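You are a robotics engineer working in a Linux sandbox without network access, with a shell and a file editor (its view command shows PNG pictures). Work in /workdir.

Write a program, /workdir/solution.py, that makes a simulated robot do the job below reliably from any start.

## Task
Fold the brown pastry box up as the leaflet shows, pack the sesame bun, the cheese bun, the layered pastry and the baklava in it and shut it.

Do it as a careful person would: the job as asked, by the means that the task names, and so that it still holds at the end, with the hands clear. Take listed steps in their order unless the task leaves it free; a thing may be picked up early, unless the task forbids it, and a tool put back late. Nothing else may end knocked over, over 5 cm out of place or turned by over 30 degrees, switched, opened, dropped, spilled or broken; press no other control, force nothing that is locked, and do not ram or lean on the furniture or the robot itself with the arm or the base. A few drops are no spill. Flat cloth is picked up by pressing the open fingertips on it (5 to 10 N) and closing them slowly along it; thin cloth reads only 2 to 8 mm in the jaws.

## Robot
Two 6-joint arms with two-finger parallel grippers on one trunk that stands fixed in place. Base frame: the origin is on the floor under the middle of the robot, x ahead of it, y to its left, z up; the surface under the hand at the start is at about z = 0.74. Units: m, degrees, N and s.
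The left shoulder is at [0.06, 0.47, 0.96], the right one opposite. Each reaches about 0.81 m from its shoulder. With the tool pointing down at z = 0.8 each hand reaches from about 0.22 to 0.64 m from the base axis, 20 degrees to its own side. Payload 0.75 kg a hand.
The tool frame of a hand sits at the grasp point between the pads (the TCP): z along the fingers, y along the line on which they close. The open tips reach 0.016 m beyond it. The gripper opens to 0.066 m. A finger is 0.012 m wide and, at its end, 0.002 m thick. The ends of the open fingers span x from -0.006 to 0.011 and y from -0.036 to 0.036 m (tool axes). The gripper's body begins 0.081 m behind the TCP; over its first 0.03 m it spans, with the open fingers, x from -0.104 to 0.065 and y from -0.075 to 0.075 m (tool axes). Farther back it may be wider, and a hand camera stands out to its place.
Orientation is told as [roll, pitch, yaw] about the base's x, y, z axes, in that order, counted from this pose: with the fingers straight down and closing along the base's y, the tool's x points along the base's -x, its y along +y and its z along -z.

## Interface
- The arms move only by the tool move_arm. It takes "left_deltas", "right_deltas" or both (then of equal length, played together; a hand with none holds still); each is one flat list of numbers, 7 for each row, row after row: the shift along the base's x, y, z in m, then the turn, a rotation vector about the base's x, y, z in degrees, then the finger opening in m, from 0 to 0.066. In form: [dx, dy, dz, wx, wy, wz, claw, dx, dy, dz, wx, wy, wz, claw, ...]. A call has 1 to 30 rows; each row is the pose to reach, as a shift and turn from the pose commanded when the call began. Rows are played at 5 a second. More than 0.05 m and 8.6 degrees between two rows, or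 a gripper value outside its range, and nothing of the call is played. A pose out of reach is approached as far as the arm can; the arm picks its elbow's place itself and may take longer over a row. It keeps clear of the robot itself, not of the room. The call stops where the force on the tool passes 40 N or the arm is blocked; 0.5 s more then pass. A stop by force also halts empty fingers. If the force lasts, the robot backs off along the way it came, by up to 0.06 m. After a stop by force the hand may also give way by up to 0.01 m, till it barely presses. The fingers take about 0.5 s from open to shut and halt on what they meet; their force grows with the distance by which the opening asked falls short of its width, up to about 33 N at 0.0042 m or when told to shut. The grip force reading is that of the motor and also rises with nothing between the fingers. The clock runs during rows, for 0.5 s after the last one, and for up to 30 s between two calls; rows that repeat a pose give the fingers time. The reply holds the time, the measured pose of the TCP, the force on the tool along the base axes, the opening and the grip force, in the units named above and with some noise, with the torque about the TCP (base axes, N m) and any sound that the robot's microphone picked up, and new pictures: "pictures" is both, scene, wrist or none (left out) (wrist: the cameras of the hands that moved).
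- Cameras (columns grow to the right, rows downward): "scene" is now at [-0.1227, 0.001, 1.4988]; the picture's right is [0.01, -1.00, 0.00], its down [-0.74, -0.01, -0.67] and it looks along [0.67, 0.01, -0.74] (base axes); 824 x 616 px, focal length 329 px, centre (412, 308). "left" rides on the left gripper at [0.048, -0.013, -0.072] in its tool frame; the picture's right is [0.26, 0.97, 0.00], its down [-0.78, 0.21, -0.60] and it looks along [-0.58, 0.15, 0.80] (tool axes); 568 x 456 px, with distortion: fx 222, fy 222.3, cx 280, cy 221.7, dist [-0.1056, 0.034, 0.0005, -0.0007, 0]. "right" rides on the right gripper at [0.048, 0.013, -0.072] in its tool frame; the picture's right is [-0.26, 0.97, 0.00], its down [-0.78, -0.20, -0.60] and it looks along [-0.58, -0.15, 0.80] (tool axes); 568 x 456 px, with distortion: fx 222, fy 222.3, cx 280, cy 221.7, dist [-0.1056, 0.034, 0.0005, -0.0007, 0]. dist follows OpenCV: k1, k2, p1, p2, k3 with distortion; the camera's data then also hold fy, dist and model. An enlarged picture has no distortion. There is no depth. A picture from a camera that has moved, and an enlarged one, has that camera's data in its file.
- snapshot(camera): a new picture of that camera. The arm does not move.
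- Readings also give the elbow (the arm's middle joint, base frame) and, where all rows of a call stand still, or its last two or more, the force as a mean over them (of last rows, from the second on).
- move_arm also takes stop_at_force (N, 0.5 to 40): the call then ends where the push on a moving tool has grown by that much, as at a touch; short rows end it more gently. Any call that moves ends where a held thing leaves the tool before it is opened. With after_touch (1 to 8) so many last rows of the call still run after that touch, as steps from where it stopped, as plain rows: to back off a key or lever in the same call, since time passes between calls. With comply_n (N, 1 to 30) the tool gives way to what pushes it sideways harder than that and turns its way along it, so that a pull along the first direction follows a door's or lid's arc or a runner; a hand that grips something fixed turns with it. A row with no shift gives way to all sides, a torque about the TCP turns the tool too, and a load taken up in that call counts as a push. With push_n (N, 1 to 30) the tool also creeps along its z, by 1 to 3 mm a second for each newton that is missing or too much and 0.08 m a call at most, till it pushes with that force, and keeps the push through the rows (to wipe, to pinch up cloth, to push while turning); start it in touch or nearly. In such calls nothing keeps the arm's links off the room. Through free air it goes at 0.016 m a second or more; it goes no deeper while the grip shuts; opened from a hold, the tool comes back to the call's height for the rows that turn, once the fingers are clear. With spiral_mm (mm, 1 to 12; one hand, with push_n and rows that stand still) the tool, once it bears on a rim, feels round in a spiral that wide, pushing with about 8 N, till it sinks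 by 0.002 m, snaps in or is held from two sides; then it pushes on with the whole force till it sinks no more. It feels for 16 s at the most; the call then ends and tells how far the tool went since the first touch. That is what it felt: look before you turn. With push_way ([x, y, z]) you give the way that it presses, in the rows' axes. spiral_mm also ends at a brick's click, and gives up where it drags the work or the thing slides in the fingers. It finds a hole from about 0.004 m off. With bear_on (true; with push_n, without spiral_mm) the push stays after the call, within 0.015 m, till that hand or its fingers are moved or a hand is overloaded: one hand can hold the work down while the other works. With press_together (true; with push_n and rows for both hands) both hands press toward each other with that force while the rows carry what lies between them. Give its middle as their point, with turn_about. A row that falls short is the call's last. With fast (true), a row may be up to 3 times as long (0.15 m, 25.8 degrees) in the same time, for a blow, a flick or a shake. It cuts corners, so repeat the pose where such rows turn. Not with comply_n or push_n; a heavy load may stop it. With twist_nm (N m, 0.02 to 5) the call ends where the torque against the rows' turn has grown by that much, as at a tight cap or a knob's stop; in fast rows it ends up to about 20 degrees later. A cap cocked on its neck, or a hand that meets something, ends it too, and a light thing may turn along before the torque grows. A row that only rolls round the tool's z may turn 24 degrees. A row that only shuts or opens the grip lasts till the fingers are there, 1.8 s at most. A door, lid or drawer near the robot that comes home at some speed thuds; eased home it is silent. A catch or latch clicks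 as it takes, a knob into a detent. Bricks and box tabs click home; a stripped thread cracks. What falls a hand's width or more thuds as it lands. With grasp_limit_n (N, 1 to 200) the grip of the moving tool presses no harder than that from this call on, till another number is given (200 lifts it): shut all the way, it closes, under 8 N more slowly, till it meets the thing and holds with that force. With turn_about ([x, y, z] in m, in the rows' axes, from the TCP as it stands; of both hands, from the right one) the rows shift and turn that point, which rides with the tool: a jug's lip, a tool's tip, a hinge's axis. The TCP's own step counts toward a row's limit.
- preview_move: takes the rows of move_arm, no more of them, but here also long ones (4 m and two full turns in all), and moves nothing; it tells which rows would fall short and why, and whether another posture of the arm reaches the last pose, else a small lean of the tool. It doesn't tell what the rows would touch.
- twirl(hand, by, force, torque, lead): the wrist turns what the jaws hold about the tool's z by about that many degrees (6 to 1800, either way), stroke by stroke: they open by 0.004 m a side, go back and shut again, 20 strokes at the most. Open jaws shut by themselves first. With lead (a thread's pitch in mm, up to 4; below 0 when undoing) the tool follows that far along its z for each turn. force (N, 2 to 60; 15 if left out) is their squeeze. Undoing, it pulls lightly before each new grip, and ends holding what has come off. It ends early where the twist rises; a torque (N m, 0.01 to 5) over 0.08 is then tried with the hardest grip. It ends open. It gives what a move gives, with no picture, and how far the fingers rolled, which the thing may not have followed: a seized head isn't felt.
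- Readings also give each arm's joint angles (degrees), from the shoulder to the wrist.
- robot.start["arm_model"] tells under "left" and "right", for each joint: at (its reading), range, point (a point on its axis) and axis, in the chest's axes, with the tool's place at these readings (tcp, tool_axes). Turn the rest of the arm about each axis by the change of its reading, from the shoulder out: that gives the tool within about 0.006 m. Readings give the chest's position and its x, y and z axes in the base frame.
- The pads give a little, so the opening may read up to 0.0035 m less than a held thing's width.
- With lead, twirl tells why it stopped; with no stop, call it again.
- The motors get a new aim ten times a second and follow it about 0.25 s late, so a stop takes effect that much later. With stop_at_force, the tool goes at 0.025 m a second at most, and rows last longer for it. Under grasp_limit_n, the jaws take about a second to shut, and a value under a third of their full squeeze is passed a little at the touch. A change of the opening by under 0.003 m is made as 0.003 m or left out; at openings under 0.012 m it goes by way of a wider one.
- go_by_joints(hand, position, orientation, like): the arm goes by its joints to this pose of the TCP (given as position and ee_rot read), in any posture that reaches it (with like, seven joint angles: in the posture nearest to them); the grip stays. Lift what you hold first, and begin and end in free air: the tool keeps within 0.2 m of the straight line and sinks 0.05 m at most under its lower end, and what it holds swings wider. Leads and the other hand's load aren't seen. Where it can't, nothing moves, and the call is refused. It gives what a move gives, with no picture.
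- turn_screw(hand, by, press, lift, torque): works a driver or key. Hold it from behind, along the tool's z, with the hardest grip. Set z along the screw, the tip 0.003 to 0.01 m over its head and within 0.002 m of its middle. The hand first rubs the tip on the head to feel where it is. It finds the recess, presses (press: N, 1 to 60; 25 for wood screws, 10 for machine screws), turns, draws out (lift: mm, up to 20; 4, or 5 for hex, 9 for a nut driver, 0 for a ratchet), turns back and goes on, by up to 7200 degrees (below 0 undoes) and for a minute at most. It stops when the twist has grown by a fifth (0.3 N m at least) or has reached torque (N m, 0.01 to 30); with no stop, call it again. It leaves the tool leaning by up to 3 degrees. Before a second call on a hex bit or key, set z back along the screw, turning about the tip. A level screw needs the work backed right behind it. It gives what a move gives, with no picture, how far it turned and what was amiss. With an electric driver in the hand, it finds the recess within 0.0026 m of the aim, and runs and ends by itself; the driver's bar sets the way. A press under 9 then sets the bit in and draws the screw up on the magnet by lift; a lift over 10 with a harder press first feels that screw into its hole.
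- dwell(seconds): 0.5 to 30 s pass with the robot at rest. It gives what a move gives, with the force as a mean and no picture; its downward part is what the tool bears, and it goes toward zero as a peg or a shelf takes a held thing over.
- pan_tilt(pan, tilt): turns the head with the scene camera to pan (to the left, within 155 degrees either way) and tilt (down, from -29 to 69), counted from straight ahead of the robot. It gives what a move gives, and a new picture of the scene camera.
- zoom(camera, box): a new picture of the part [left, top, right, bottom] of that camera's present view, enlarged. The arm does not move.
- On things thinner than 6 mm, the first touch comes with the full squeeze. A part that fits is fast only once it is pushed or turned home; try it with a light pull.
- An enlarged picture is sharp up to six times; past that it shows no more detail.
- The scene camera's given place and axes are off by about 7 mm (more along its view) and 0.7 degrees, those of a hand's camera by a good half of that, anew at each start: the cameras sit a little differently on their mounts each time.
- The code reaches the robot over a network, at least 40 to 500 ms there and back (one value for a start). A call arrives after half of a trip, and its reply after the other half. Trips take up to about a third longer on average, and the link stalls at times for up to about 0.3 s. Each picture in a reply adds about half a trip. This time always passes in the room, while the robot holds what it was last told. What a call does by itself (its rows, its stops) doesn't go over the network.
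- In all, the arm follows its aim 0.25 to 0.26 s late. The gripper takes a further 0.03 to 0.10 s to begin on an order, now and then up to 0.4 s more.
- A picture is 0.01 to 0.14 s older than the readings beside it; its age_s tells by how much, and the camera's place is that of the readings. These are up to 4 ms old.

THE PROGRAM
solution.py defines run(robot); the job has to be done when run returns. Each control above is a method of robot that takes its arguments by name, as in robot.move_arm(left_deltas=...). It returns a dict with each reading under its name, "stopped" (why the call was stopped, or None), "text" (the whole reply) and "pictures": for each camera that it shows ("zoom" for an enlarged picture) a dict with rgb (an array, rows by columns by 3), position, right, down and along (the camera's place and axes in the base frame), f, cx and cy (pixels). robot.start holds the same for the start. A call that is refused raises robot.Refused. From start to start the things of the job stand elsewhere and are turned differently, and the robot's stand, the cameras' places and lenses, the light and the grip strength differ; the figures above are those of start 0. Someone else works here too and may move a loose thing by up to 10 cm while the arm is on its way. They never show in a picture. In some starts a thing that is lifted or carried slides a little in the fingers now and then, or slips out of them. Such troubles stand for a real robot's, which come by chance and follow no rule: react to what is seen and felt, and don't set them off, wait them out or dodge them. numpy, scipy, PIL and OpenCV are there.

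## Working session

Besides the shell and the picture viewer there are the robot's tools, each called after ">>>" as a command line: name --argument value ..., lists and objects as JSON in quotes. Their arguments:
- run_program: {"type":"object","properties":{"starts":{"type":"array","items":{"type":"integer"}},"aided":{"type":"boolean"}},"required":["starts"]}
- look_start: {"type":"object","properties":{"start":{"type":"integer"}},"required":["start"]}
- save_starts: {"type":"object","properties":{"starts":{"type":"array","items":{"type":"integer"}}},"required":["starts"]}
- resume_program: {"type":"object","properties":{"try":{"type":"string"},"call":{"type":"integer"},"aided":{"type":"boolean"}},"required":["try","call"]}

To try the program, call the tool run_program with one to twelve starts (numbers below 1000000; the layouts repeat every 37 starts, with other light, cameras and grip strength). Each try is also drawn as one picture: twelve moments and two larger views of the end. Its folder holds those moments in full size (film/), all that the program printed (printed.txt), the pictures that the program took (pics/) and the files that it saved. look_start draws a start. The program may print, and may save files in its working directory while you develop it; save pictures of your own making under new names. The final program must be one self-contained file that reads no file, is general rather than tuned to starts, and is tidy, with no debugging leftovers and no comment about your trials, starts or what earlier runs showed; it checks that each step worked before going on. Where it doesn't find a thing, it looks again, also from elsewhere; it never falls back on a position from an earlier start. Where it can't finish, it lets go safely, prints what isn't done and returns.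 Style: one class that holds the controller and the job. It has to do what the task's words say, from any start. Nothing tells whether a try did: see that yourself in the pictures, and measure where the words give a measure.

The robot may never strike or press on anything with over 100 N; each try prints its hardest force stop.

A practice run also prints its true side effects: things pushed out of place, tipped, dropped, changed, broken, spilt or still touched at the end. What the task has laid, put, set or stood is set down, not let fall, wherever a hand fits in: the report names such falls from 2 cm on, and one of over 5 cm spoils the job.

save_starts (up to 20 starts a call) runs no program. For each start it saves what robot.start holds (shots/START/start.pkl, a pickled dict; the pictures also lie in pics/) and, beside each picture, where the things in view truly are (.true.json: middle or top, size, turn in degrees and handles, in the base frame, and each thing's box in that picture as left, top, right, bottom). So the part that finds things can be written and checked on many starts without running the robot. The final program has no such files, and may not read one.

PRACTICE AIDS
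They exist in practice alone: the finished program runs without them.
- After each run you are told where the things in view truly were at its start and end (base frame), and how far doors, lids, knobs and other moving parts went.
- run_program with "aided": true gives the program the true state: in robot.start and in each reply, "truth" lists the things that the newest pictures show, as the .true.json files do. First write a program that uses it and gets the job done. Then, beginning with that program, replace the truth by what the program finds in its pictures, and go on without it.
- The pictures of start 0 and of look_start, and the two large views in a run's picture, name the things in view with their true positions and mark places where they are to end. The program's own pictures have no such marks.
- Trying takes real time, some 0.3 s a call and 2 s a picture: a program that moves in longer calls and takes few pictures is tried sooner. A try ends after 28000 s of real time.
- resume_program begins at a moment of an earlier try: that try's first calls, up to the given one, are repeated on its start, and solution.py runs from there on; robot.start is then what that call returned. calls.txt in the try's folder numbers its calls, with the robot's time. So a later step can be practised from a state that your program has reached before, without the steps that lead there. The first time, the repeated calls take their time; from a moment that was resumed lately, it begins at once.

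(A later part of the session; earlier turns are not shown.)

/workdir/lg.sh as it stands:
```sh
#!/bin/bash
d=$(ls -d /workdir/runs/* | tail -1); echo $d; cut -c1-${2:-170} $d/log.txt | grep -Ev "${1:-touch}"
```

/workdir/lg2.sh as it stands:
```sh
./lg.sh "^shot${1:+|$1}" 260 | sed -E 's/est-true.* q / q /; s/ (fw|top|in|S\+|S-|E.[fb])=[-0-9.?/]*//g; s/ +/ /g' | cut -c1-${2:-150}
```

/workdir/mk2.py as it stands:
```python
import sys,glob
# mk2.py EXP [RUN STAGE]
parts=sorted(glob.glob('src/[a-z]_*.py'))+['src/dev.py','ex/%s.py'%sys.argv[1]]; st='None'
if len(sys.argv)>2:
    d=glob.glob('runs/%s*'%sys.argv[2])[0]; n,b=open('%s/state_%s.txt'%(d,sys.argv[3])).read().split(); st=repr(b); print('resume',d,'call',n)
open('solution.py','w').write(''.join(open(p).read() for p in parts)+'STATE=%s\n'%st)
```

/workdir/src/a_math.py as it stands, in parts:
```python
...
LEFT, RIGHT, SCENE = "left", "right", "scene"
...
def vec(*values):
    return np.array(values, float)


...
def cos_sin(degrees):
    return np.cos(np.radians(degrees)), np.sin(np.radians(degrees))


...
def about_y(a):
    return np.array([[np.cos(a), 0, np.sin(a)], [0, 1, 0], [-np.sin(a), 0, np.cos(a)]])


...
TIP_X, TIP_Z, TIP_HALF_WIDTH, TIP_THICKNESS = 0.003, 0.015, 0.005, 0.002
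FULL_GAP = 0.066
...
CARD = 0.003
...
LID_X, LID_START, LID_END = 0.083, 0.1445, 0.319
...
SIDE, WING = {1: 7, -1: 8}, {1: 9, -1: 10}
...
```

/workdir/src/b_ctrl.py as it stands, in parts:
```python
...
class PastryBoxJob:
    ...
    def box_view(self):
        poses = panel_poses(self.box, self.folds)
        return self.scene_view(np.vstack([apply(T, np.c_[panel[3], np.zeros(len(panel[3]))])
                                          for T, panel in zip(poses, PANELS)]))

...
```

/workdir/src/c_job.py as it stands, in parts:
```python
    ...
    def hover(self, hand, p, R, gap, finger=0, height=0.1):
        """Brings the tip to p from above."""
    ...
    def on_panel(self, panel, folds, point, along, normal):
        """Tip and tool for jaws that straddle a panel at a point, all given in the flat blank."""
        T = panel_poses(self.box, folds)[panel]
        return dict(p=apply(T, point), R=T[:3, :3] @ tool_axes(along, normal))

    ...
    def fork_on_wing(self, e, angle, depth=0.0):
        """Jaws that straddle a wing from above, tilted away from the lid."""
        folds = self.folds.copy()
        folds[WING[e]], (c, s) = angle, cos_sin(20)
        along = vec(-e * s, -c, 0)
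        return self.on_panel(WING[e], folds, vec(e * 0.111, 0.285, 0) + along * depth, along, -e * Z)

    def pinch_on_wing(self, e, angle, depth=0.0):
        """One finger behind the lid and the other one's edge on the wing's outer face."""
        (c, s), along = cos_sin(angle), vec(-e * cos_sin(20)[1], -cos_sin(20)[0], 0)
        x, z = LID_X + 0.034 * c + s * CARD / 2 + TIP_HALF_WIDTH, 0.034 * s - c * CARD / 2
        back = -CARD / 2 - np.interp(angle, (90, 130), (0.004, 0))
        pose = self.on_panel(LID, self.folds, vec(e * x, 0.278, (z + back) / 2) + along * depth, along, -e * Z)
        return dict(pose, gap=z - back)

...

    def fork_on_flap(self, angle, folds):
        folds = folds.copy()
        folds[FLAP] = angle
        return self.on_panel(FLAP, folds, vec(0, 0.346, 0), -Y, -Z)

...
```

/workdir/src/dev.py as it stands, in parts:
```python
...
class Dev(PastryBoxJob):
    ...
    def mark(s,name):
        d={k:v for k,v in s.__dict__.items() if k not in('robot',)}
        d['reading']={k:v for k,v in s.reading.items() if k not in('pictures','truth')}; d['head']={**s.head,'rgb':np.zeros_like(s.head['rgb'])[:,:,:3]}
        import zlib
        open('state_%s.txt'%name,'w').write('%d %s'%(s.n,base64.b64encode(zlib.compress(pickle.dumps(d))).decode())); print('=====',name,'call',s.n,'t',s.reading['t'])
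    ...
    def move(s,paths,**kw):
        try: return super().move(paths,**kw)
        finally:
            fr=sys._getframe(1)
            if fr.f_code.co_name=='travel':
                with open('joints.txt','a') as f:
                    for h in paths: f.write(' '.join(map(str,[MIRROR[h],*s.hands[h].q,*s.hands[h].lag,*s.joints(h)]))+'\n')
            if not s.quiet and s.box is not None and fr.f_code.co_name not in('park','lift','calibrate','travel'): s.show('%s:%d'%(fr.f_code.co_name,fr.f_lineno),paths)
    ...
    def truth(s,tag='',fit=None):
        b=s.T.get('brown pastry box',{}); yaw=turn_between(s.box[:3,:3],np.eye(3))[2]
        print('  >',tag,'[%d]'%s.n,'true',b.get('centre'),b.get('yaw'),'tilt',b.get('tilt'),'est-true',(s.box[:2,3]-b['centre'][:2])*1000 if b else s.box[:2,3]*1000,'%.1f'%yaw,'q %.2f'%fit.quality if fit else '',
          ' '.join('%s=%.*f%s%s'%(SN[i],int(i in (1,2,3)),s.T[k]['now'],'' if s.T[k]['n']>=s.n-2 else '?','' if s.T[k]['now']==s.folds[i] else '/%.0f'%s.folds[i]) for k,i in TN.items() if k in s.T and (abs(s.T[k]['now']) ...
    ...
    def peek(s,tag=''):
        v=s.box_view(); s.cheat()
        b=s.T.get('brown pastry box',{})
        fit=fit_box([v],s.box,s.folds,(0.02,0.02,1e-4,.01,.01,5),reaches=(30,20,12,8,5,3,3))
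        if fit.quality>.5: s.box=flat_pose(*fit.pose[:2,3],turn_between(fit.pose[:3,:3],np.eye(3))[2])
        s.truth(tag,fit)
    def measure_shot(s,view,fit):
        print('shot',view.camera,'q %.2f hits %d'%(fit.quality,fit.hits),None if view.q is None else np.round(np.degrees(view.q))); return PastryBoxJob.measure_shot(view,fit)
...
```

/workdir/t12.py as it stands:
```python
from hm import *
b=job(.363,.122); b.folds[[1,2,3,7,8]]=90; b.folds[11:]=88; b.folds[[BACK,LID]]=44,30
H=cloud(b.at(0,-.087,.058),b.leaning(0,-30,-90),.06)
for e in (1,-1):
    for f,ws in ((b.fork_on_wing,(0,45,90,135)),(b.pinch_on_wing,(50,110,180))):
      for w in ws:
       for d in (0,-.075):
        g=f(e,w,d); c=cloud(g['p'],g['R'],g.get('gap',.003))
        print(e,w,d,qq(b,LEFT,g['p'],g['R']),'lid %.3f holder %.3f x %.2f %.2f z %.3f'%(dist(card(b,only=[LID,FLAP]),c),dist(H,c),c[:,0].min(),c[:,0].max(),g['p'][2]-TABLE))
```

```bash
cd /workdir && python3 - <<'EOF'
s=open('src/c_job.py').read()
i=s.index("    def pinch_on_wing(self")
j=s.index("    def fork_on_flap")
s=s[:i]+'''    def pinch_on_wing(self, e, angle, aside=0.0, above=0.0):
        """One finger's corner behind the lid, the other one's pad on the wing's free edge and later on its face."""
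        (c, s), corner = cos_sin(angle), vec(-0.019, 0, -CARD / 2)
        span = vec(0.046 * c + s * CARD / 2, 0, 0.046 * s - c * CARD / 2) - corner
        slant = max(0, np.arctan2(span[0], span[2]) - np.arcsin(0.008 / np.linalg.norm(span)))
        closing, outward = about_y(slant) @ Z, about_y(slant) @ X
        gap = span @ closing if span[0] > 0 else (corner[0] * s - CARD / 2) / c + CARD / 2
        p = corner + closing * gap / 2 + outward * (TIP_HALF_WIDTH + aside) + vec(LID_X, 0.268 + above, 0)
        along, mirror = -cos_sin(20)[0] * Y - cos_sin(20)[1] * outward, vec(e, 1, 1)
        return dict(self.on_panel(LID, self.folds, p * mirror, along * mirror, -e * closing * mirror), gap=gap)

    def fold_wing(self, e):
        self.hover(LEFT, **self.fork_on_wing(e, 0, -0.045), gap=0.04, height=0.27)
        self.move({LEFT: [self.fork_on_wing(e, 0), dict(gap=0.0)]}, step=0.02, hold=4, grasp_limit_n=20)
        self.move({LEFT: [self.fork_on_wing(e, angle) for angle in np.linspace(0, 136, 18)[1:]]}, twist=8.2, hold=10)
        back = [self.fork_on_wing(e, angle) for angle in np.linspace(136, 75, 9)[1:]]
        self.move({LEFT: back + [dict(gap=0.016), {}, self.fork_on_wing(e, 75, -0.045)]}, twist=8.2)
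        self.peek('forked'); self.mark('forked%d'%e)
        self.pinch_wing(e)

    def pinch_wing(self, e):
        rest = self.folds[WING[e]]
        self.move({LEFT: [dict(self.pinch_on_wing(e, rest, *off), gap=FULL_GAP) for off in ((0.03, 0.055), (0.03, 0), (0, 0))]}, twist=8.2, step=0.02)
        self.glance('beside')
        for angles in ((rest,), (80, 90), (100, 110), (117, 125), (140, 160), (180,)):
            self.move({LEFT: [self.pinch_on_wing(e, angle) for angle in angles]}, step=0.005, twist=5, hold=1, grasp_limit_n=200)
            self.glance(str(angles))
        self.move({LEFT: {}}, hold=8)
        self.move({LEFT: [self.pinch_on_wing(e, angle) for angle in (150, 130, 115, 100)] + [dict(self.pinch_on_wing(e, 95), gap=0.06), {},
                   dict(self.pinch_on_wing(e, 95, 0.035, 0.1), gap=0.06)]}, step=0.015)
        self.peek('done')

'''+s[j:]
open('src/c_job.py','w').write(s)
s=open('src/dev.py').read()
s=s.replace("    def measure_shot(s,","    def glance(s,tag=''):\n        s.box_view(); s.truth(tag)\n    def measure_shot(s,")
open('src/dev.py','w').write(s)
EOF
sed -i 's/(50,110,180)/(71,90,110,125,180)/; s/for d in (0,-.075)/for d in (0,)/' t12.py; python3 t12.py | cut -c1-90 | grep -v '^1 [04]'; python3 mk2.py d6 060 wings
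```

```text
1 90 0 [ 30  20  87  -4  75 -59] lid 0.023 holder 0.153 x 0.37 0.52 z 0.181
1 135 0 [ 32   7 108  -8  53 -97] lid 0.001 holder 0.169 x 0.30 0.48 z 0.179
1 71 0 [14 27 86 29 81 33] lid 0.002 holder 0.205 x 0.41 0.59 z 0.163
1 90 0 [16 27 84 25 84 22] lid 0.002 holder 0.199 x 0.40 0.59 z 0.163
1 110 0 [18 27 83 21 85 11] lid 0.002 holder 0.199 x 0.40 0.58 z 0.163
1 125 0 [18 27 84 21 85 10] lid 0.002 holder 0.212 x 0.40 0.58 z 0.161
1 180 0 [16 27 85 20 84  8] lid 0.002 holder 0.228 x 0.40 0.58 z 0.157
-1 0 0 [  47  -29  148   -7   36 -125] lid 0.025 holder 0.252 x 0.10 0.28 z 0.173
-1 45 0 [ 53 -15 133 -13  53 -73] lid 0.025 holder 0.203 x 0.14 0.31 z 0.179
-1 90 0 [ 46  -3 118  -3  68 -43] lid 0.023 holder 0.153 x 0.21 0.36 z 0.181
-1 135 0 [ 34   4 111   9  76 -17] lid 0.001 holder 0.169 x 0.25 0.42 z 0.179
-1 71 0 [ 36 -21 147  23  26 169] lid 0.002 holder 0.205 x 0.14 0.32 z 0.163
-1 90 0 [  41  -19  144    6   27 -155] lid 0.002 holder 0.199 x 0.13 0.32 z 0.163
-1 110 0 [  43  -17  141   -5   31 -130] lid 0.002 holder 0.199 x 0.14 0.32 z 0.163
-1 125 0 [  42  -18  142   -4   30 -132] lid 0.002 holder 0.212 x 0.14 0.32 z 0.161
-1 180 0 [  39  -19  144   -2   29 -136] lid 0.002 holder 0.228 x 0.14 0.32 z 0.157
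resume runs/060_start7 call 259
```

>>> resume_program --try "runs/060_start7" --call 259 --aided true

```text
start 7: the program ran to its end; ended at 619 s after 34 calls; force stops 0; side effects: pastry box roll is still touched; picture: runs/062_start7/film.png
truly, at the start (base frame, m): brown pastry box middle [0.502, 0.209, 0.741], turned 5.0 degrees; sesame bun middle [0.556, -0.139, 0.759], turned 137.0 degrees; brown pastry box inside top [0.502, 0.211, 0.743], turned 5.0 degrees; cheese bun middle [0.425, -0.159, 0.759], turned 137.0 degrees; layered pastry middle [0.496, -0.083, 0.757], turned 137.0 degrees; baklava middle [0.484, -0.215, 0.756], turned 137.0 degrees; brown pastry box left front ear middle [0.401, 0.082, 0.741], turned to -0.0 degrees (shut 90.0, open 0.0); brown pastry box left side middle [0.39, 0.199, 0.741], turned to 0.0 degrees (shut 90.0, open 0.0); brown pastry box front wall middle [0.514, 0.092, 0.741], turned to -0.0 degrees (shut 90.0, open 0.0); brown pastry box wall top middle [0.517, 0.062, 0.741], turned to -0.0 degrees (shut 90.0, open 0.0); brown pastry box inner wall middle [0.519, 0.033, 0.741], turned to -0.0 degrees (shut 90.0, open 0.0); brown pastry box left back ear middle [0.379, 0.316, 0.741], turned to 0.0 degrees (shut 90.0, open 0.0); pastry pan middle [0.49, -0.149, 0.744], turned 137.0 degrees; brown pastry box back wall middle [0.491, 0.327, 0.741], turned to -0.0 degrees (shut 90.0, open 0.0); brown pastry box right front ear middle [0.626, 0.103, 0.741], turned to -0.0 degrees (shut 90.0, open 0.0); brown pastry box right side middle [0.615, 0.22, 0.741], turned to 0.0 degrees (shut 90.0, open 0.0)
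truly, at the end (base frame, m): brown pastry box middle [0.361, 0.123, 0.742], turned 4.0 degrees; sesame bun middle [0.556, -0.139, 0.759], turned 137.0 degrees; brown pastry box inside top [0.361, 0.125, 0.743], turned 4.0 degrees; cheese bun middle [0.425, -0.159, 0.759], turned 137.0 degrees; layered pastry middle [0.496, -0.083, 0.757], turned 137.0 degrees; baklava middle [0.484, -0.215, 0.756], turned 137.0 degrees; brown pastry box wall top middle [0.368, 0.035, 0.795], turned to 80.6 degrees (shut 90.0, open 0.0); brown pastry box front wall middle [0.368, 0.032, 0.768], turned to 89.5 degrees (shut 90.0, open 0.0); brown pastry box inner wall middle [0.367, 0.039, 0.769], turned to 98.6 degrees (shut 90.0, open 0.0); brown pastry box lid flap middle [0.346, 0.32, 0.962], turned to -1.4 degrees (shut 90.0, open 0.0); brown pastry box left lid wing middle [0.262, 0.258, 0.87], turned to 73.7 degrees (shut 90.0, open 0.0); brown pastry box left side middle [0.275, 0.117, 0.768], turned to 90.4 degrees (shut 90.0, open 0.0); brown pastry box right side middle [0.447, 0.13, 0.768], turned to 90.0 degrees (shut 90.0, open 0.0); brown pastry box lid middle [0.349, 0.282, 0.86], turned to 25.8 degrees (shut 90.0, open 0.0); brown pastry box left back ear middle [0.297, 0.208, 0.768], turned to 89.0 degrees (shut 90.0, open 0.0); brown pastry box right back ear middle [0.411, 0.217, 0.768], turned to 87.9 degrees (shut 90.0, open 0.0)
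truly, parts that move: brown pastry box left front ear turns from 90 (shut) to 0 (open) degrees: -0 at the start, -0 to 90.1 on the way, 89.6 at the end; brown pastry box left side turns from 90 (shut) to 0 (open) degrees: 0 at the start, 0 to 90.4 on the way, 90.4 at the end; brown pastry box front wall turns from 90 (shut) to 0 (open) degrees: -0 at the start, -0 to 90.5 on the way, 89.5 at the end; brown pastry box wall top turns from 90 (shut) to 0 (open) degrees: -0 at the start, -0 to 80.6 on the way, 80.6 at the end; brown pastry box inner wall turns from 90 (shut) to 0 (open) degrees: -0 at the start, -0 to 98.6 on the way, 98.6 at the end; brown pastry box left back ear turns from 90 (shut) to 0 (open) degrees: 0 at the start, 0 to 89 on the way, 89 at the end; brown pastry box back wall turns from 90 (shut) to 0 (open) degrees: -0 at the start, -0 to 43.6 on the way, 43.6 at the end; brown pastry box right front ear turns from 90 (shut) to 0 (open) degrees: -0 at the start, -0 to -0 on the way, -0 at the end
```

```bash
cd /workdir && ./lg2.sh 'hover|fold_wing'
```

```text
/workdir/runs/062_start7
 > forked [266] true [0.363, 0.122, 0.741] 2.0 tilt 0 q 0.53 bw=44? lid=30 flap=-1 W+=74
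===== forked1 call 266 t 566.4
[267] pinch_wing:947 l B [ 82.3 144.2 163.8] err [ 0.7 -1. 1.5] F [ 5.7 -0.3 -1.5] g 66.0 q [15 25 89 25 80 36]
 > beside [268] true [0.363, 0.122, 0.741] 2.0 tilt 0 est-true [ 1.2 -0.2] 2.2 bw=44? lid=30 flap=-1 W+=74
STOPPED stopped in row 2 (left hand): the held thing left the tool; the commanded pose is now the measured one []
[270] pinch_wing:950 l B [ 78.6 141.9 165.7] err [-3. -3.3 3.4] F [-2.4 1.5 -0.9] g 54.5 q [15 25 89 25 81 35]
 > (np.float64(73.5),) [271] true [0.364, 0.122, 0.741] 3.0 tilt 0 est-true [ 0.2 -0.2] 2.2 bw=44? lid=28/30 flap=-1 W+=77/74
STOPPED stopped in row 5 (left hand): the held thing left the tool; the commanded pose is now the measured one []
[273] pinch_wing:950 l B [ 79.4 144.4 163.9] err [4.2 0.5 1.2] F [-4. 2.2 1.2] g 50.6 q [17 27 85 22 84 26]
 > (80, 90) [274] true [0.364, 0.122, 0.741] 3.0 tilt 0 est-true [ 0.2 -0.2] 2.2 bw=44? lid=35/30 flap=-1 W+=82/74
[275] pinch_wing:950 l B [ 73.1 145.1 162.2] err [ 4.1 0.4 -0.3] F [-1.1 1.6 0.8] g 45.8 q [19 27 84 18 85 15]
 > (100, 110) [276] true [0.364, 0.122, 0.741] 3.0 tilt 0 est-true [ 0.2 -0.2] 2.2 bw=44? lid=37/30 flap=-1 W+=97/74
[277] pinch_wing:950 l B [ 70.8 147.8 159.8] err [ 1.8 -3.6 -0.7] F [ 5.2 -2.5 -1.2] g 44.6 q [19 27 85 17 85 14]
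 > (117, 125) [278] true [0.363, 0.122, 0.741] 3.0 tilt 0 est-true [ 1.2 -0.2] 2.2 bw=44? lid=40/30 flap=-1 W+=99/74
[279] pinch_wing:950 l B [ 67.6 151.1 159.5] err [ -1.4 -10.5 2. ] F [ 4. -4.8 -1.5] g 44.6 q [18 26 87 18 84 12]
 > (140, 160) [280] true [0.362, 0.123, 0.742] 4.0 tilt 0 est-true [ 2.2 -1.2] 2.2 bw=44? lid=39/30 flap=-1 W+=100/74
[281] pinch_wing:950 l B [ 67. 152.6 158.4] err [ -2. -12.4 1.9] F [ 4.3 -5.2 -0.4] g 44.6 q [18 26 87 18 84 12]
 > (180,) [282] true [0.362, 0.123, 0.742] 4.0 tilt 0 est-true [ 2.2 -1.2] 2.2 bw=44? lid=41/30 flap=-1 W+=100/74
[283] pinch_wing:952 l B [ 66.9 152.9 158.5] err [ -2.1 -12.1 2. ] F [ 2.7 -4.8 -2.2] g 44.6 q [18 26 87 18 84 12]
[284] pinch_wing:953 l B [108.1 176.4 256.3] err [ 0.4 -1.7 -0.6] F [-5.3 1.3 -2.2] g 60.0 q [ 13 27 66 19 103 25]
 > done [285] true [0.362, 0.123, 0.742] 4.0 tilt 0 q 0.55 bw=44? lid=30 flap=-1 W+=74
 > forked [293] true [0.361, 0.124, 0.742] 4.0 tilt 0 q 0.68 bw=44? lid=26 flap=-1 W+=73 W-=74
===== forked-1 call 293 t 618.8
[293] pinch_wing:947 l B [-94.2 140. 229.4] err [ 0.1 -0.7 4.1] F [ 0.6 0.7 -1.7] g 16.1 q [ 53 -11 117 -10 74 -44]
Traceback (most recent call last):
 File "solution.py", line 1092, in run
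 try: experiment(b)
 ~~~~~~~~~~^^^
 File "solution.py", line 1100, in experiment
 self.pinch_wing(e)
 ~~~~~~~~~~~~~~~^^^
 File "solution.py", line 947, in pinch_wing
 self.move({LEFT: [dict(self.pinch_on_wing(e, rest, *off), gap=FULL_GAP) for off in ((0.03, 0.055), (0.03, 0), (0, 0))]}, twist=8.2, step=0.02)
 ~~~~~~~~~^^^^^^^^^^^^^^^^^^^^^^^^^^^^^^^^^^^^^^^^^^^^^^^^^^^^^^^^^^^^^^^^^^^^^^^^^^^^^^^^^^^^^^^^^^^^^^^^^^^^^^^^^^^^^^^^^^^^^^^^^^^^^^^^^^^^^
 File "solution.py", line 1051, in move
 try: return super().move(paths,**kw)
 ~~~~~~~~~~~~^^^^^^^^^^^^
 File "solution.py", line 493, in move
 planned = {hand: self.commands(hand, path) for hand, path in rows.items()}
 ~~~~~~~~~~~~~^^^^^^^^^^^^
 File "solution.py", line 481, in commands
 raise Setback(f"the {hand} hand cannot go to {np.round(row['p'], 3)}")
<run_path>.Setback: the left hand cannot go to [0.2 0.3 0.9]
```

```bash
cd /workdir; ls; wc -l src/*.py ex/*.py; cat src/a_math.py
```

```text
an1.py
an2.py
cam.py
err007.pkl
ex
hm.py
lg.sh
lg2.sh
lib0.py
lib1.py
m.png
mk.py
mk.sh
mk2.py
mont.py
pics
runs
shots
solution.py
src
st1.py
start0
summ.py
t1.py
t10.py
t11.py
t12.py
t2.py
t3.py
t4.py
t5.py
t6.py
t7.py
t8.py
t9.py
vis.py
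  378 src/a_math.py
  359 src/b_ctrl.py
  283 src/c_job.py
   77 src/dev.py
   14 ex/a1.py
   33 ex/a10.py
   34 ex/a11.py
   18 ex/a2.py
   19 ex/a3.py
   27 ex/a4.py
   20 ex/a5.py
   16 ex/a6.py
   23 ex/a7.py
   28 ex/a8.py
   24 ex/a9.py
   16 ex/b1.py
   10 ex/c1.py
   14 ex/c10.py
   23 ex/c11.py
    3 ex/c12.py
   13 ex/c13.py
    7 ex/c14.py
    9 ex/c2.py
    8 ex/c3.py
   13 ex/c4.py
   13 ex/c5.py
   11 ex/c6.py
    3 ex/c7.py
    5 ex/c8.py
    2 ex/c9.py
    5 ex/d1.py
    7 ex/d2.py
    9 ex/d3.py
    5 ex/d4.py
   13 ex/d5.py
    4 ex/d6.py
 1546 total
"""Folds the pastry box as its leaflet shows, packs the four pastries and shuts the lid.

The hands and cameras are first calibrated on the flat blank. After that a hinged model of the box is
fitted to the pictures after every step, and all motions are laid out in the box's frame: origin in the
middle of its floor, Y toward the lid, X toward the far side wall. Units are m, N and degrees; only
joint angles are in radians.
"""
import re
from types import SimpleNamespace

import cv2
import numpy as np
from scipy.optimize import least_squares
from scipy.spatial.transform import Rotation

LEFT, RIGHT, SCENE = "left", "right", "scene"
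MIRROR, OTHER = {LEFT: -1, RIGHT: 1}, {LEFT: RIGHT, RIGHT: LEFT}
X, Y, Z = np.eye(3)
NONE = np.zeros(3)
TABLE = 0.74
PLATFORM_X, PLATFORM_Z = 0.18, 0.833      # front edge and top of the plate that carries the arms


# ---------------------------------------------------------------- geometry

def vec(*values):
    return np.array(values, float)


def unit(v):
    return np.asarray(v, float) / np.linalg.norm(v)


def cos_sin(degrees):
    return np.cos(np.radians(degrees)), np.sin(np.radians(degrees))


def turn(rotvec):
    return Rotation.from_rotvec(rotvec, degrees=True).as_matrix()


def turn_between(to, start):
    return Rotation.from_matrix(to @ start.T).as_rotvec(degrees=True)


def about_y(a):
    return np.array([[np.cos(a), 0, np.sin(a)], [0, 1, 0], [-np.sin(a), 0, np.cos(a)]])


def about_z(a):
    return np.array([[np.cos(a), -np.sin(a), 0], [np.sin(a), np.cos(a), 0], [0, 0, 1]])


def tool_axes(along, closing):
    """Tool orientation with the fingers along one direction and closing as nearly as can be along another."""
    z = unit(along)
    y = unit(closing - z * (closing @ z))
    return np.column_stack([np.cross(y, z), y, z])


def rigid(R, p):
    T = np.eye(4)
    T[:3, :3], T[:3, 3] = R, p
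    return T


def nudge(six):
    """Rigid motion given as a shift and a rotation vector."""
    return rigid(turn(six[3:]), six[:3])


def flat_pose(x, y, yaw):
    return rigid(turn(yaw * Z), vec(x, y, TABLE))


def apply(T, points):
    return points @ T[:3, :3].T + T[:3, 3]


# ---------------------------------------------------------------- arm model

TOOL_DOWN = np.diag([-1.0, 1.0, -1.0])
UPPER_ARM, FOREARM, WRIST_TO_TCP = vec(0.06, 0, 0.3), 0.3, 0.1997
JOINT_RANGE = np.radians([[-175, 175], [-104, 70], [2, 178], [-175, 175], [-105, 126], [-175, 175]])
JOINT_FRICTION = np.radians([0.25, 0.6, 0.46, 0.14, 0.14, 0.33])    # lag behind the command
FRICTION_PER_SAG = vec(0, 0.18, 0, 0, 0, 0)                         # further lag under load
JOINT_SAG = np.radians([0, 2.95, 1.75, 5.5, 4.5, 0])                # per metre of the hand's lever
JOINT_STIFFNESS = vec(70, 250, 200, 60, 90, 10)                     # N m per radian
TIP_X, TIP_Z, TIP_HALF_WIDTH, TIP_THICKNESS = 0.003, 0.015, 0.005, 0.002
FULL_GAP = 0.066


def shoulder(hand):
    return vec(0.06, -0.47 * MIRROR[hand], 0.96)


def forward(hand, q):
    """TCP position and orientation at the given joint angles."""
    m = MIRROR[hand]
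    waist = about_z(m * q[0])
    forearm = waist @ about_y(q[1] + q[2])
    R = forearm @ about_z(m * q[3]) @ about_y(q[4]) @ about_z(m * q[5])
    return shoulder(hand) + waist @ about_y(q[1]) @ UPPER_ARM + forearm[:, 2] * FOREARM + R[:, 2] * WRIST_TO_TCP, R


def inverse(hand, p, R, near=None):
    """Joint angles for a TCP pose, with the wrist as near as can be to a given posture; None if out of reach."""
    m = MIRROR[hand]
    wrist = p - R[:, 2] * WRIST_TO_TCP - shoulder(hand)
    upper, kink = np.linalg.norm(UPPER_ARM), np.arctan2(UPPER_ARM[0], UPPER_ARM[2])
    if np.linalg.norm(wrist) > upper + FOREARM:
        return None
    waist = np.arctan2(wrist[1], wrist[0])
    elbow = np.arccos((wrist @ wrist - upper ** 2 - FOREARM ** 2) / (2 * upper * FOREARM))
    pitch = np.arctan2(np.hypot(*wrist[:2]), wrist[2])
    pitch -= np.arctan2(FOREARM * np.sin(elbow), upper + FOREARM * np.cos(elbow))
    M = (about_z(waist) @ about_y(pitch + elbow)).T @ R
    q = vec(m * waist, pitch - kink, elbow + kink, m * np.arctan2(M[1, 2], M[0, 2]),
            np.arccos(np.clip(M[2, 2], -1, 1)), m * np.arctan2(M[2, 1], -M[2, 0]))
    if near is None:
        return q
    flipped = q + [0, 0, 0, np.pi, -2 * q[4], np.pi]
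    options = [near + (c - near + np.pi) % (2 * np.pi) - np.pi for c in (q, flipped)]
    return min(options, key=lambda c: np.abs(c - near).sum())


def jacobian(hand, q, point):
    """Velocity of a point of the tool for each joint."""
    m = MIRROR[hand]
    waist = about_z(m * q[0])
    forearm = waist @ about_y(q[1] + q[2])
    p, R = forward(hand, q)
    base, wrist = shoulder(hand), p - R[:, 2] * WRIST_TO_TCP
    axes = [m * Z, waist[:, 1], waist[:, 1], m * forearm[:, 2], (forearm @ about_z(m * q[3]))[:, 1], m * R[:, 2]]
    pivots = [base, base, wrist - forearm[:, 2] * FOREARM, wrist, wrist, wrist]
    return np.cross(axes, p + R @ point - np.array(pivots)).T


def sag(hand, q):
    return -JOINT_SAG * jacobian(hand, q, vec(-0.01, 0, -0.12))[2]


# ---------------------------------------------------------------- box model

CARD = 0.003
SIDE_X, END_Y, EAR_Y, WALL = 0.0865, 0.0915, 0.0884, 0.053
LID_X, LID_START, LID_END = 0.083, 0.1445, 0.319
(FLOOR, FRONT, TOP, INNER, BACK, LID, FLAP), PANEL_COUNT = range(7), 15
SIDE, WING = {1: 7, -1: 8}, {1: 9, -1: 10}
EAR = {(1, -1): 11, (1, 1): 12, (-1, -1): 13, (-1, 1): 14}


def blank_panels():
    """For each panel: its parent, a point on its crease, the way it extends from there and its outline."""
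    def mirrored(half):
        return half + [(-x, y) for x, y in half[::-1]]

    panels = {
        FLOOR: (None, (0, 0), (0, 0), mirrored([(SIDE_X, -END_Y), (SIDE_X, END_Y)])),
        FRONT: (FLOOR, (0, -END_Y), (0, -1), mirrored([(0.088, -END_Y), (0.088, -0.1445)])),
        TOP: (FRONT, (0, -0.1445), (0, -1), mirrored([(0.0845, -0.1445), (0.0845, -0.152)])),
        INNER: (TOP, (0, -0.152), (0, -1), mirrored([(0.0845, -0.152), (0.0815, -0.2035), (0.065, -0.2035),
                                                    (0.0635, -0.2065), (0.0325, -0.2065), (0.031, -0.2035)])),
        BACK: (FLOOR, (0, END_Y), (0, 1), mirrored([(0.087, END_Y), (0.087, LID_START)])),
        LID: (BACK, (0, LID_START), (0, 1), mirrored([(LID_X, LID_START), (LID_X, LID_END)])),
        FLAP: (LID, (0, LID_END), (0, 1), mirrored([(0.0785, LID_END), (0.0665, 0.365)]))}
    side = [(SIDE_X, -EAR_Y), (0.14, -EAR_Y), (0.14, EAR_Y), (SIDE_X, EAR_Y)]
    wing = [(LID_X, 0.1513), (0.091, 0.153), (0.101, 0.16), (0.111, 0.17), (0.12, 0.184), (0.129, 0.201),
            (0.129, 0.2955), (LID_X, 0.313)]
    ear = [(0.0905, EAR_Y), (0.1385, EAR_Y), (0.1385, 0.129), (0.1295, 0.149), (0.0905, 0.149)]
    for e in (1, -1):
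        panels[SIDE[e]] = (FLOOR, (e * SIDE_X, 0), (e, 0), [(e * x, y) for x, y in side])
        panels[WING[e]] = (LID, (e * LID_X, 0), (e, 0), [(e * x, y) for x, y in wing])
        for f in (1, -1):
            panels[EAR[e, f]] = (SIDE[e], (0, f * EAR_Y), (0, f), [(e * x, f * y) for x, y in ear])
    return [panels[i] for i in range(PANEL_COUNT)]


PANELS = blank_panels()
SLOTS = [[(e * x, y) for x, y in ((0.03, -0.0872), (0.0665, -0.0872), (0.0665, -0.0832), (0.03, -0.0832))]
         for e in (1, -1)]
OUTLINES = [(i, panel[3]) for i, panel in enumerate(PANELS)] + [(-1, slot) for slot in SLOTS]
MAP_CORNER, MAP_SCALE = vec(-0.175, -0.25), 2000


def panel_map():
    labels = np.full((1300, 700), -1, np.int16)
    for i, outline in OUTLINES:
        corners = np.round((np.array(outline) - MAP_CORNER) * MAP_SCALE * 16 - 8).astype(np.int32)
        cv2.fillPoly(labels, [corners], i, shift=4)
    return labels


PANEL_MAP = panel_map()


def panel_at(xy):
    """The panel at points of the flat blank, -1 beside it."""
    cell = ((xy - MAP_CORNER) * MAP_SCALE).astype(int)
    return PANEL_MAP[np.clip(cell[..., 1], 0, 1299), np.clip(cell[..., 0], 0, 699)]


def edge_samples():
    """Points along all cuts and creases of the blank."""
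    rows = []
    for i, outline in OUTLINES:
        i, outline = max(i, FLOOR), np.array(outline)
        for a, b in zip(outline, np.roll(outline, -1, 0)):
            count, along = int(np.linalg.norm(b - a) / 0.005), unit(b - a)
            for share in (np.arange(count) + 0.5) / max(count, 1):
                p, out = a + (b - a) * share, vec(along[1], -along[0])
                out = out if panel_at(p - out * 0.001) == i else -out
                beyond = panel_at(p + out * 0.0007)
                if beyond < 0 or beyond == PANELS[i][0]:
                    rows.append((*p, *along, *out, i, beyond >= 0))
    rows = np.array(rows)
    return SimpleNamespace(at=rows[:, :2], along=rows[:, 2:4], out=rows[:, 4:6], panel=rows[:, 6].astype(int),
                           crease=rows[:, 7] > 0)


EDGES = edge_samples()


def panel_poses(pose, folds):
    """For each panel the motion that takes its place in the flat blank (mid-card) to its present one."""
    poses = [pose @ rigid(np.eye(3), Z * CARD / 2)]
    for (parent, crease, way, _), angle in zip(PANELS[1:], folds[1:]):
        crease, way, (c, s) = vec(*crease, 0), vec(*way, 0), cos_sin(angle)
        R = np.eye(3) + (c - 1) * (np.outer(way, way) + np.outer(Z, Z)) + s * (np.outer(Z, way) - np.outer(way, Z))
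        poses.append(poses[parent] @ rigid(R, crease - R @ crease))
    return np.array(poses)


# ---------------------------------------------------------------- pictures

def make_view(picture):
    """A picture with its camera as the robot tells it, made ready for finding edges."""
    u, _, v = np.linalg.svd(np.array([picture["right"], picture["down"], picture["along"]], float).T)
    told = rigid(u @ v, picture["position"])
    rgb = np.ascontiguousarray(picture["rgb"][..., :3])
    red, blue = rgb[..., 0].astype(int), rgb[..., 2].astype(int)
    robot = ((red < 50) | ((red - blue < 18) & (red < 130))).astype(np.uint8)
    robot = cv2.dilate(cv2.morphologyEx(robot, cv2.MORPH_OPEN, np.ones((7, 7), np.uint8)), np.ones((9, 9), np.uint8))
    lens = picture.get("dist")
    return SimpleNamespace(
        told=told, pose=told, rgb=rgb, hidden=robot.astype(np.float32),
        focal=vec(picture["f"], picture.get("fy") or picture["f"]), centre=vec(picture["cx"], picture["cy"]) - 0.5,
        lens=np.zeros(5) if lens is None else np.array(lens, float),
        log=np.log(cv2.GaussianBlur(rgb.astype(np.float32), (0, 0), 0.8) + 12))


def project(view, points):
    d = (points - view.pose[:3, 3]) @ view.pose[:3, :3]
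    depth = np.maximum(d[..., 2], 1e-3)
    x, y = d[..., 0] / depth, d[..., 1] / depth
    r = np.minimum(x * x + y * y, 4.0)
    k1, k2, p1, p2, k3 = view.lens
    radial = 1 + r * (k1 + r * (k2 + r * k3))
    bent = [x * radial + 2 * p1 * x * y + p2 * (r + 2 * x * x), y * radial + p1 * (r + 2 * y * y) + 2 * p2 * x * y]
    return np.stack(bent, -1) * view.focal + view.centre


def sample(image, pixels, outside=0):
    pixels = pixels.astype(np.float32)
    return cv2.remap(image, pixels[..., 0], pixels[..., 1], cv2.INTER_LINEAR,
                     borderMode=cv2.BORDER_CONSTANT, borderValue=outside)


def edge_points(view, poses):
    """Both corners of each card edge as the view shows them, and the edge's direction."""
    T = poses[EDGES.panel]
    at, along, out = (np.einsum("nij,nj->ni", T[:, :3, :2], a) for a in (EDGES.at, EDGES.along, EDGES.out))
    at = at + T[:, :3, 3]
    to_eye = view.pose[:3, 3] - at
    face = T[:, :3, 2] * np.sign((T[:, :3, 2] * to_eye).sum(1))[:, None] * CARD / 2
    return at + face, np.where(((out * to_eye).sum(1) > 0)[:, None], at - face, at + face), along


def in_sight(view, poses, points):
    """Which edge points lie before the camera with no other panel in between."""
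    eye = view.pose[:3, 3]
    seen = (points - eye) @ view.pose[:3, 2] > 0.02
    for i, T in enumerate(poses):
        a, b = (points - T[:3, 3]) @ T[:3, :3], (eye - T[:3, 3]) @ T[:3, :3]
        share = a[:, 2] / (a[:, 2] - b[2] + 1e-12)
        crossing = a[:, :2] + (b[:2] - a[:, :2]) * np.clip(share, 0, 1)[:, None]
        seen &= ~((EDGES.panel != i) & (share > 0) & (share < 1) & (np.abs(a[:, 2]) > 0.002) & (panel_at(crossing) == i))
    return seen


def edge_contrast(view, pose, folds, reach):
    """Contrast of the picture at each pixel offset across each visible edge point of the model."""
    poses = panel_poses(pose, folds)
    near, far, along = edge_points(view, poses)
    a, b = project(view, near), project(view, far)
    use = in_sight(view, poses, near) & (~EDGES.crease | (np.abs(folds[EDGES.panel]) > 25))
    index = np.flatnonzero(use & (sample(view.hidden, a[None], 1)[0] < 0.01))
    a, b = a[index], b[index]
    if not len(index):
        return index, a, a, np.zeros((0, 2 * reach + 1))
    tangent = project(view, near[index] + along[index] * 0.002) - a
    length = np.linalg.norm(tangent, axis=1, keepdims=True) + 1e-9
    normal = tangent[:, ::-1] * (1, -1) / length
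    tangent *= np.minimum(1, 4 / length)
    contrast = 0
    for corner in (a, b):
        pixels = corner[:, None] + normal[:, None] * np.arange(-reach - 1, reach + 2.0)[:, None]
        strip = np.mean([sample(view.log, pixels + tangent[:, None] * k) for k in (-1, -0.5, 0, 0.5, 1)], 0)
        step = strip[:, 2:] - strip[:, :-2]
        grey = step.mean(2)
        strength = np.sqrt(grey ** 2 + 4 * ((step - grey[..., None]) ** 2).sum(2))
        contrast = contrast + np.where(sample(view.hidden, pixels, 1)[:, 1:-1] > 0.01, 0, strength) / 2
    return index, a, normal, contrast


def fit_box(views, pose, folds, spread, free=(), fold_spread=20, reaches=(12, 8, 5, 3, 3)):
    """Draws the model onto the edges in the pictures by moving the box and turning the creases in free."""
    free = list(free)
    prior = np.r_[spread, [fold_spread] * len(free)] ** -2.0
    x, information = np.zeros(len(prior)), np.diag(prior)
    hit, panel = np.zeros(0), np.zeros(0, int)

    def state(x):
        turned = folds.copy()
        turned[free] += x[6:]
        return rigid(turn(x[3:6]) @ pose[:3, :3], pose[:3, 3] + x[:3]), turned

    steps = np.r_[[1e-4] * 3, [0.02] * 3, [0.1] * len(free)]
    for reach in reaches:
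        varied = [panel_poses(*state(x + step)) for step in np.diag(steps)]
        offsets, found = np.arange(-reach, reach + 1.0), []
        for view in views:
            index, a, normal, contrast = edge_contrast(view, *state(x), reach)
            merit = np.minimum(contrast, 0.3) * np.exp(-0.6 * (offsets / reach) ** 2) + contrast * 1e-3
            best = np.clip(merit.argmax(1), 1, 2 * reach - 1)
            before, peak, after = (contrast[np.arange(len(index)), best + k] for k in (-1, 0, 1))
            miss = offsets[best] + np.clip((before - after) / np.minimum(before - 2 * peak + after, -1e-6) / 2, -0.5, 0.5)
            slopes = [((project(view, edge_points(view, p)[0][index]) - a) * normal).sum(1) for p in varied]
            found.append((np.array(slopes).T / steps, miss, np.clip((peak - 0.025) / 0.08, 0, 1), EDGES.panel[index]))
        J, miss, trust, panel = (np.concatenate(column) for column in zip(*found))
        change = np.zeros(len(x))
        for slack in (reach, reach / 2, reach / 3, reach / 3):
            weight = 0.25 * trust / (1 + ((miss - J @ change) / max(slack, 1)) ** 2) ** 2
            information = J.T @ (J * weight[:, None]) + np.diag(prior)
            change = np.linalg.solve(information, J.T @ (weight * miss) - prior * x)
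        x = x + change
        hit = trust * (np.abs(miss - J @ change) < 1.5)
    fitted_pose, fitted_folds = state(x)
    return SimpleNamespace(pose=fitted_pose, folds=fitted_folds, covariance=np.linalg.inv(information),
                           hits=hit.sum(), quality=hit.sum() / max(len(hit), 20),
                           panel_hits=np.bincount(panel, hit, PANEL_COUNT),
                           panel_points=np.bincount(panel, minlength=PANEL_COUNT))


def top_view(view, image, xs, ys, height=0.0):
    """The image as seen from straight above, rows along x and columns along y."""
    x, y = np.meshgrid(xs, ys, indexing="ij")
    return sample(image, project(view, np.stack([x, y, np.full(x.shape, TABLE + height)], -1)))


def blank_candidates(view):
    """Places and turns at which the flat blank's shape best covers what is yellower than the table."""
    cell = 0.004
    xs, ys = np.arange(-0.2, 1.2, cell), np.arange(-0.8, 1.0, cell)
    red, green, blue = np.moveaxis(top_view(view, cv2.blur(view.rgb, (3, 3)), xs, ys).astype(np.float32) + 1, -1, 0)
    unseen = (top_view(view, 1 - view.hidden, xs, ys) < 0.5) | (xs < PLATFORM_X + 0.05)[:, None]
    warm = ~unseen & (blue < 0.8 * red)
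    hue = (green - blue) / np.maximum(red - blue, 1)
    yellow = np.where(warm, np.clip((hue - np.median(hue[warm])) / 0.15, -0.5, 1), np.where(unseen, 0.1, -0.5))
    u, v = np.meshgrid(*[np.arange(-100, 101) * cell] * 2, indexing="ij")
    found = []
    for yaw in range(-90, 91, 3):
        inside = (panel_at(np.stack([u, v], -1) @ turn(yaw * Z)[:2, :2]) >= 0).astype(np.float32)
        rim = cv2.dilate(inside, np.ones((13, 13), np.uint8)) - inside
        score = cv2.matchTemplate(yellow.astype(np.float32), inside - rim, cv2.TM_CCORR)
        i, j = np.unravel_index(score.argmax(), score.shape)
        found.append((score[i, j], xs[i + 100], ys[j + 100], yaw))
    return [flat_pose(*place) for _, *place in sorted(found, reverse=True)[:4]]
```

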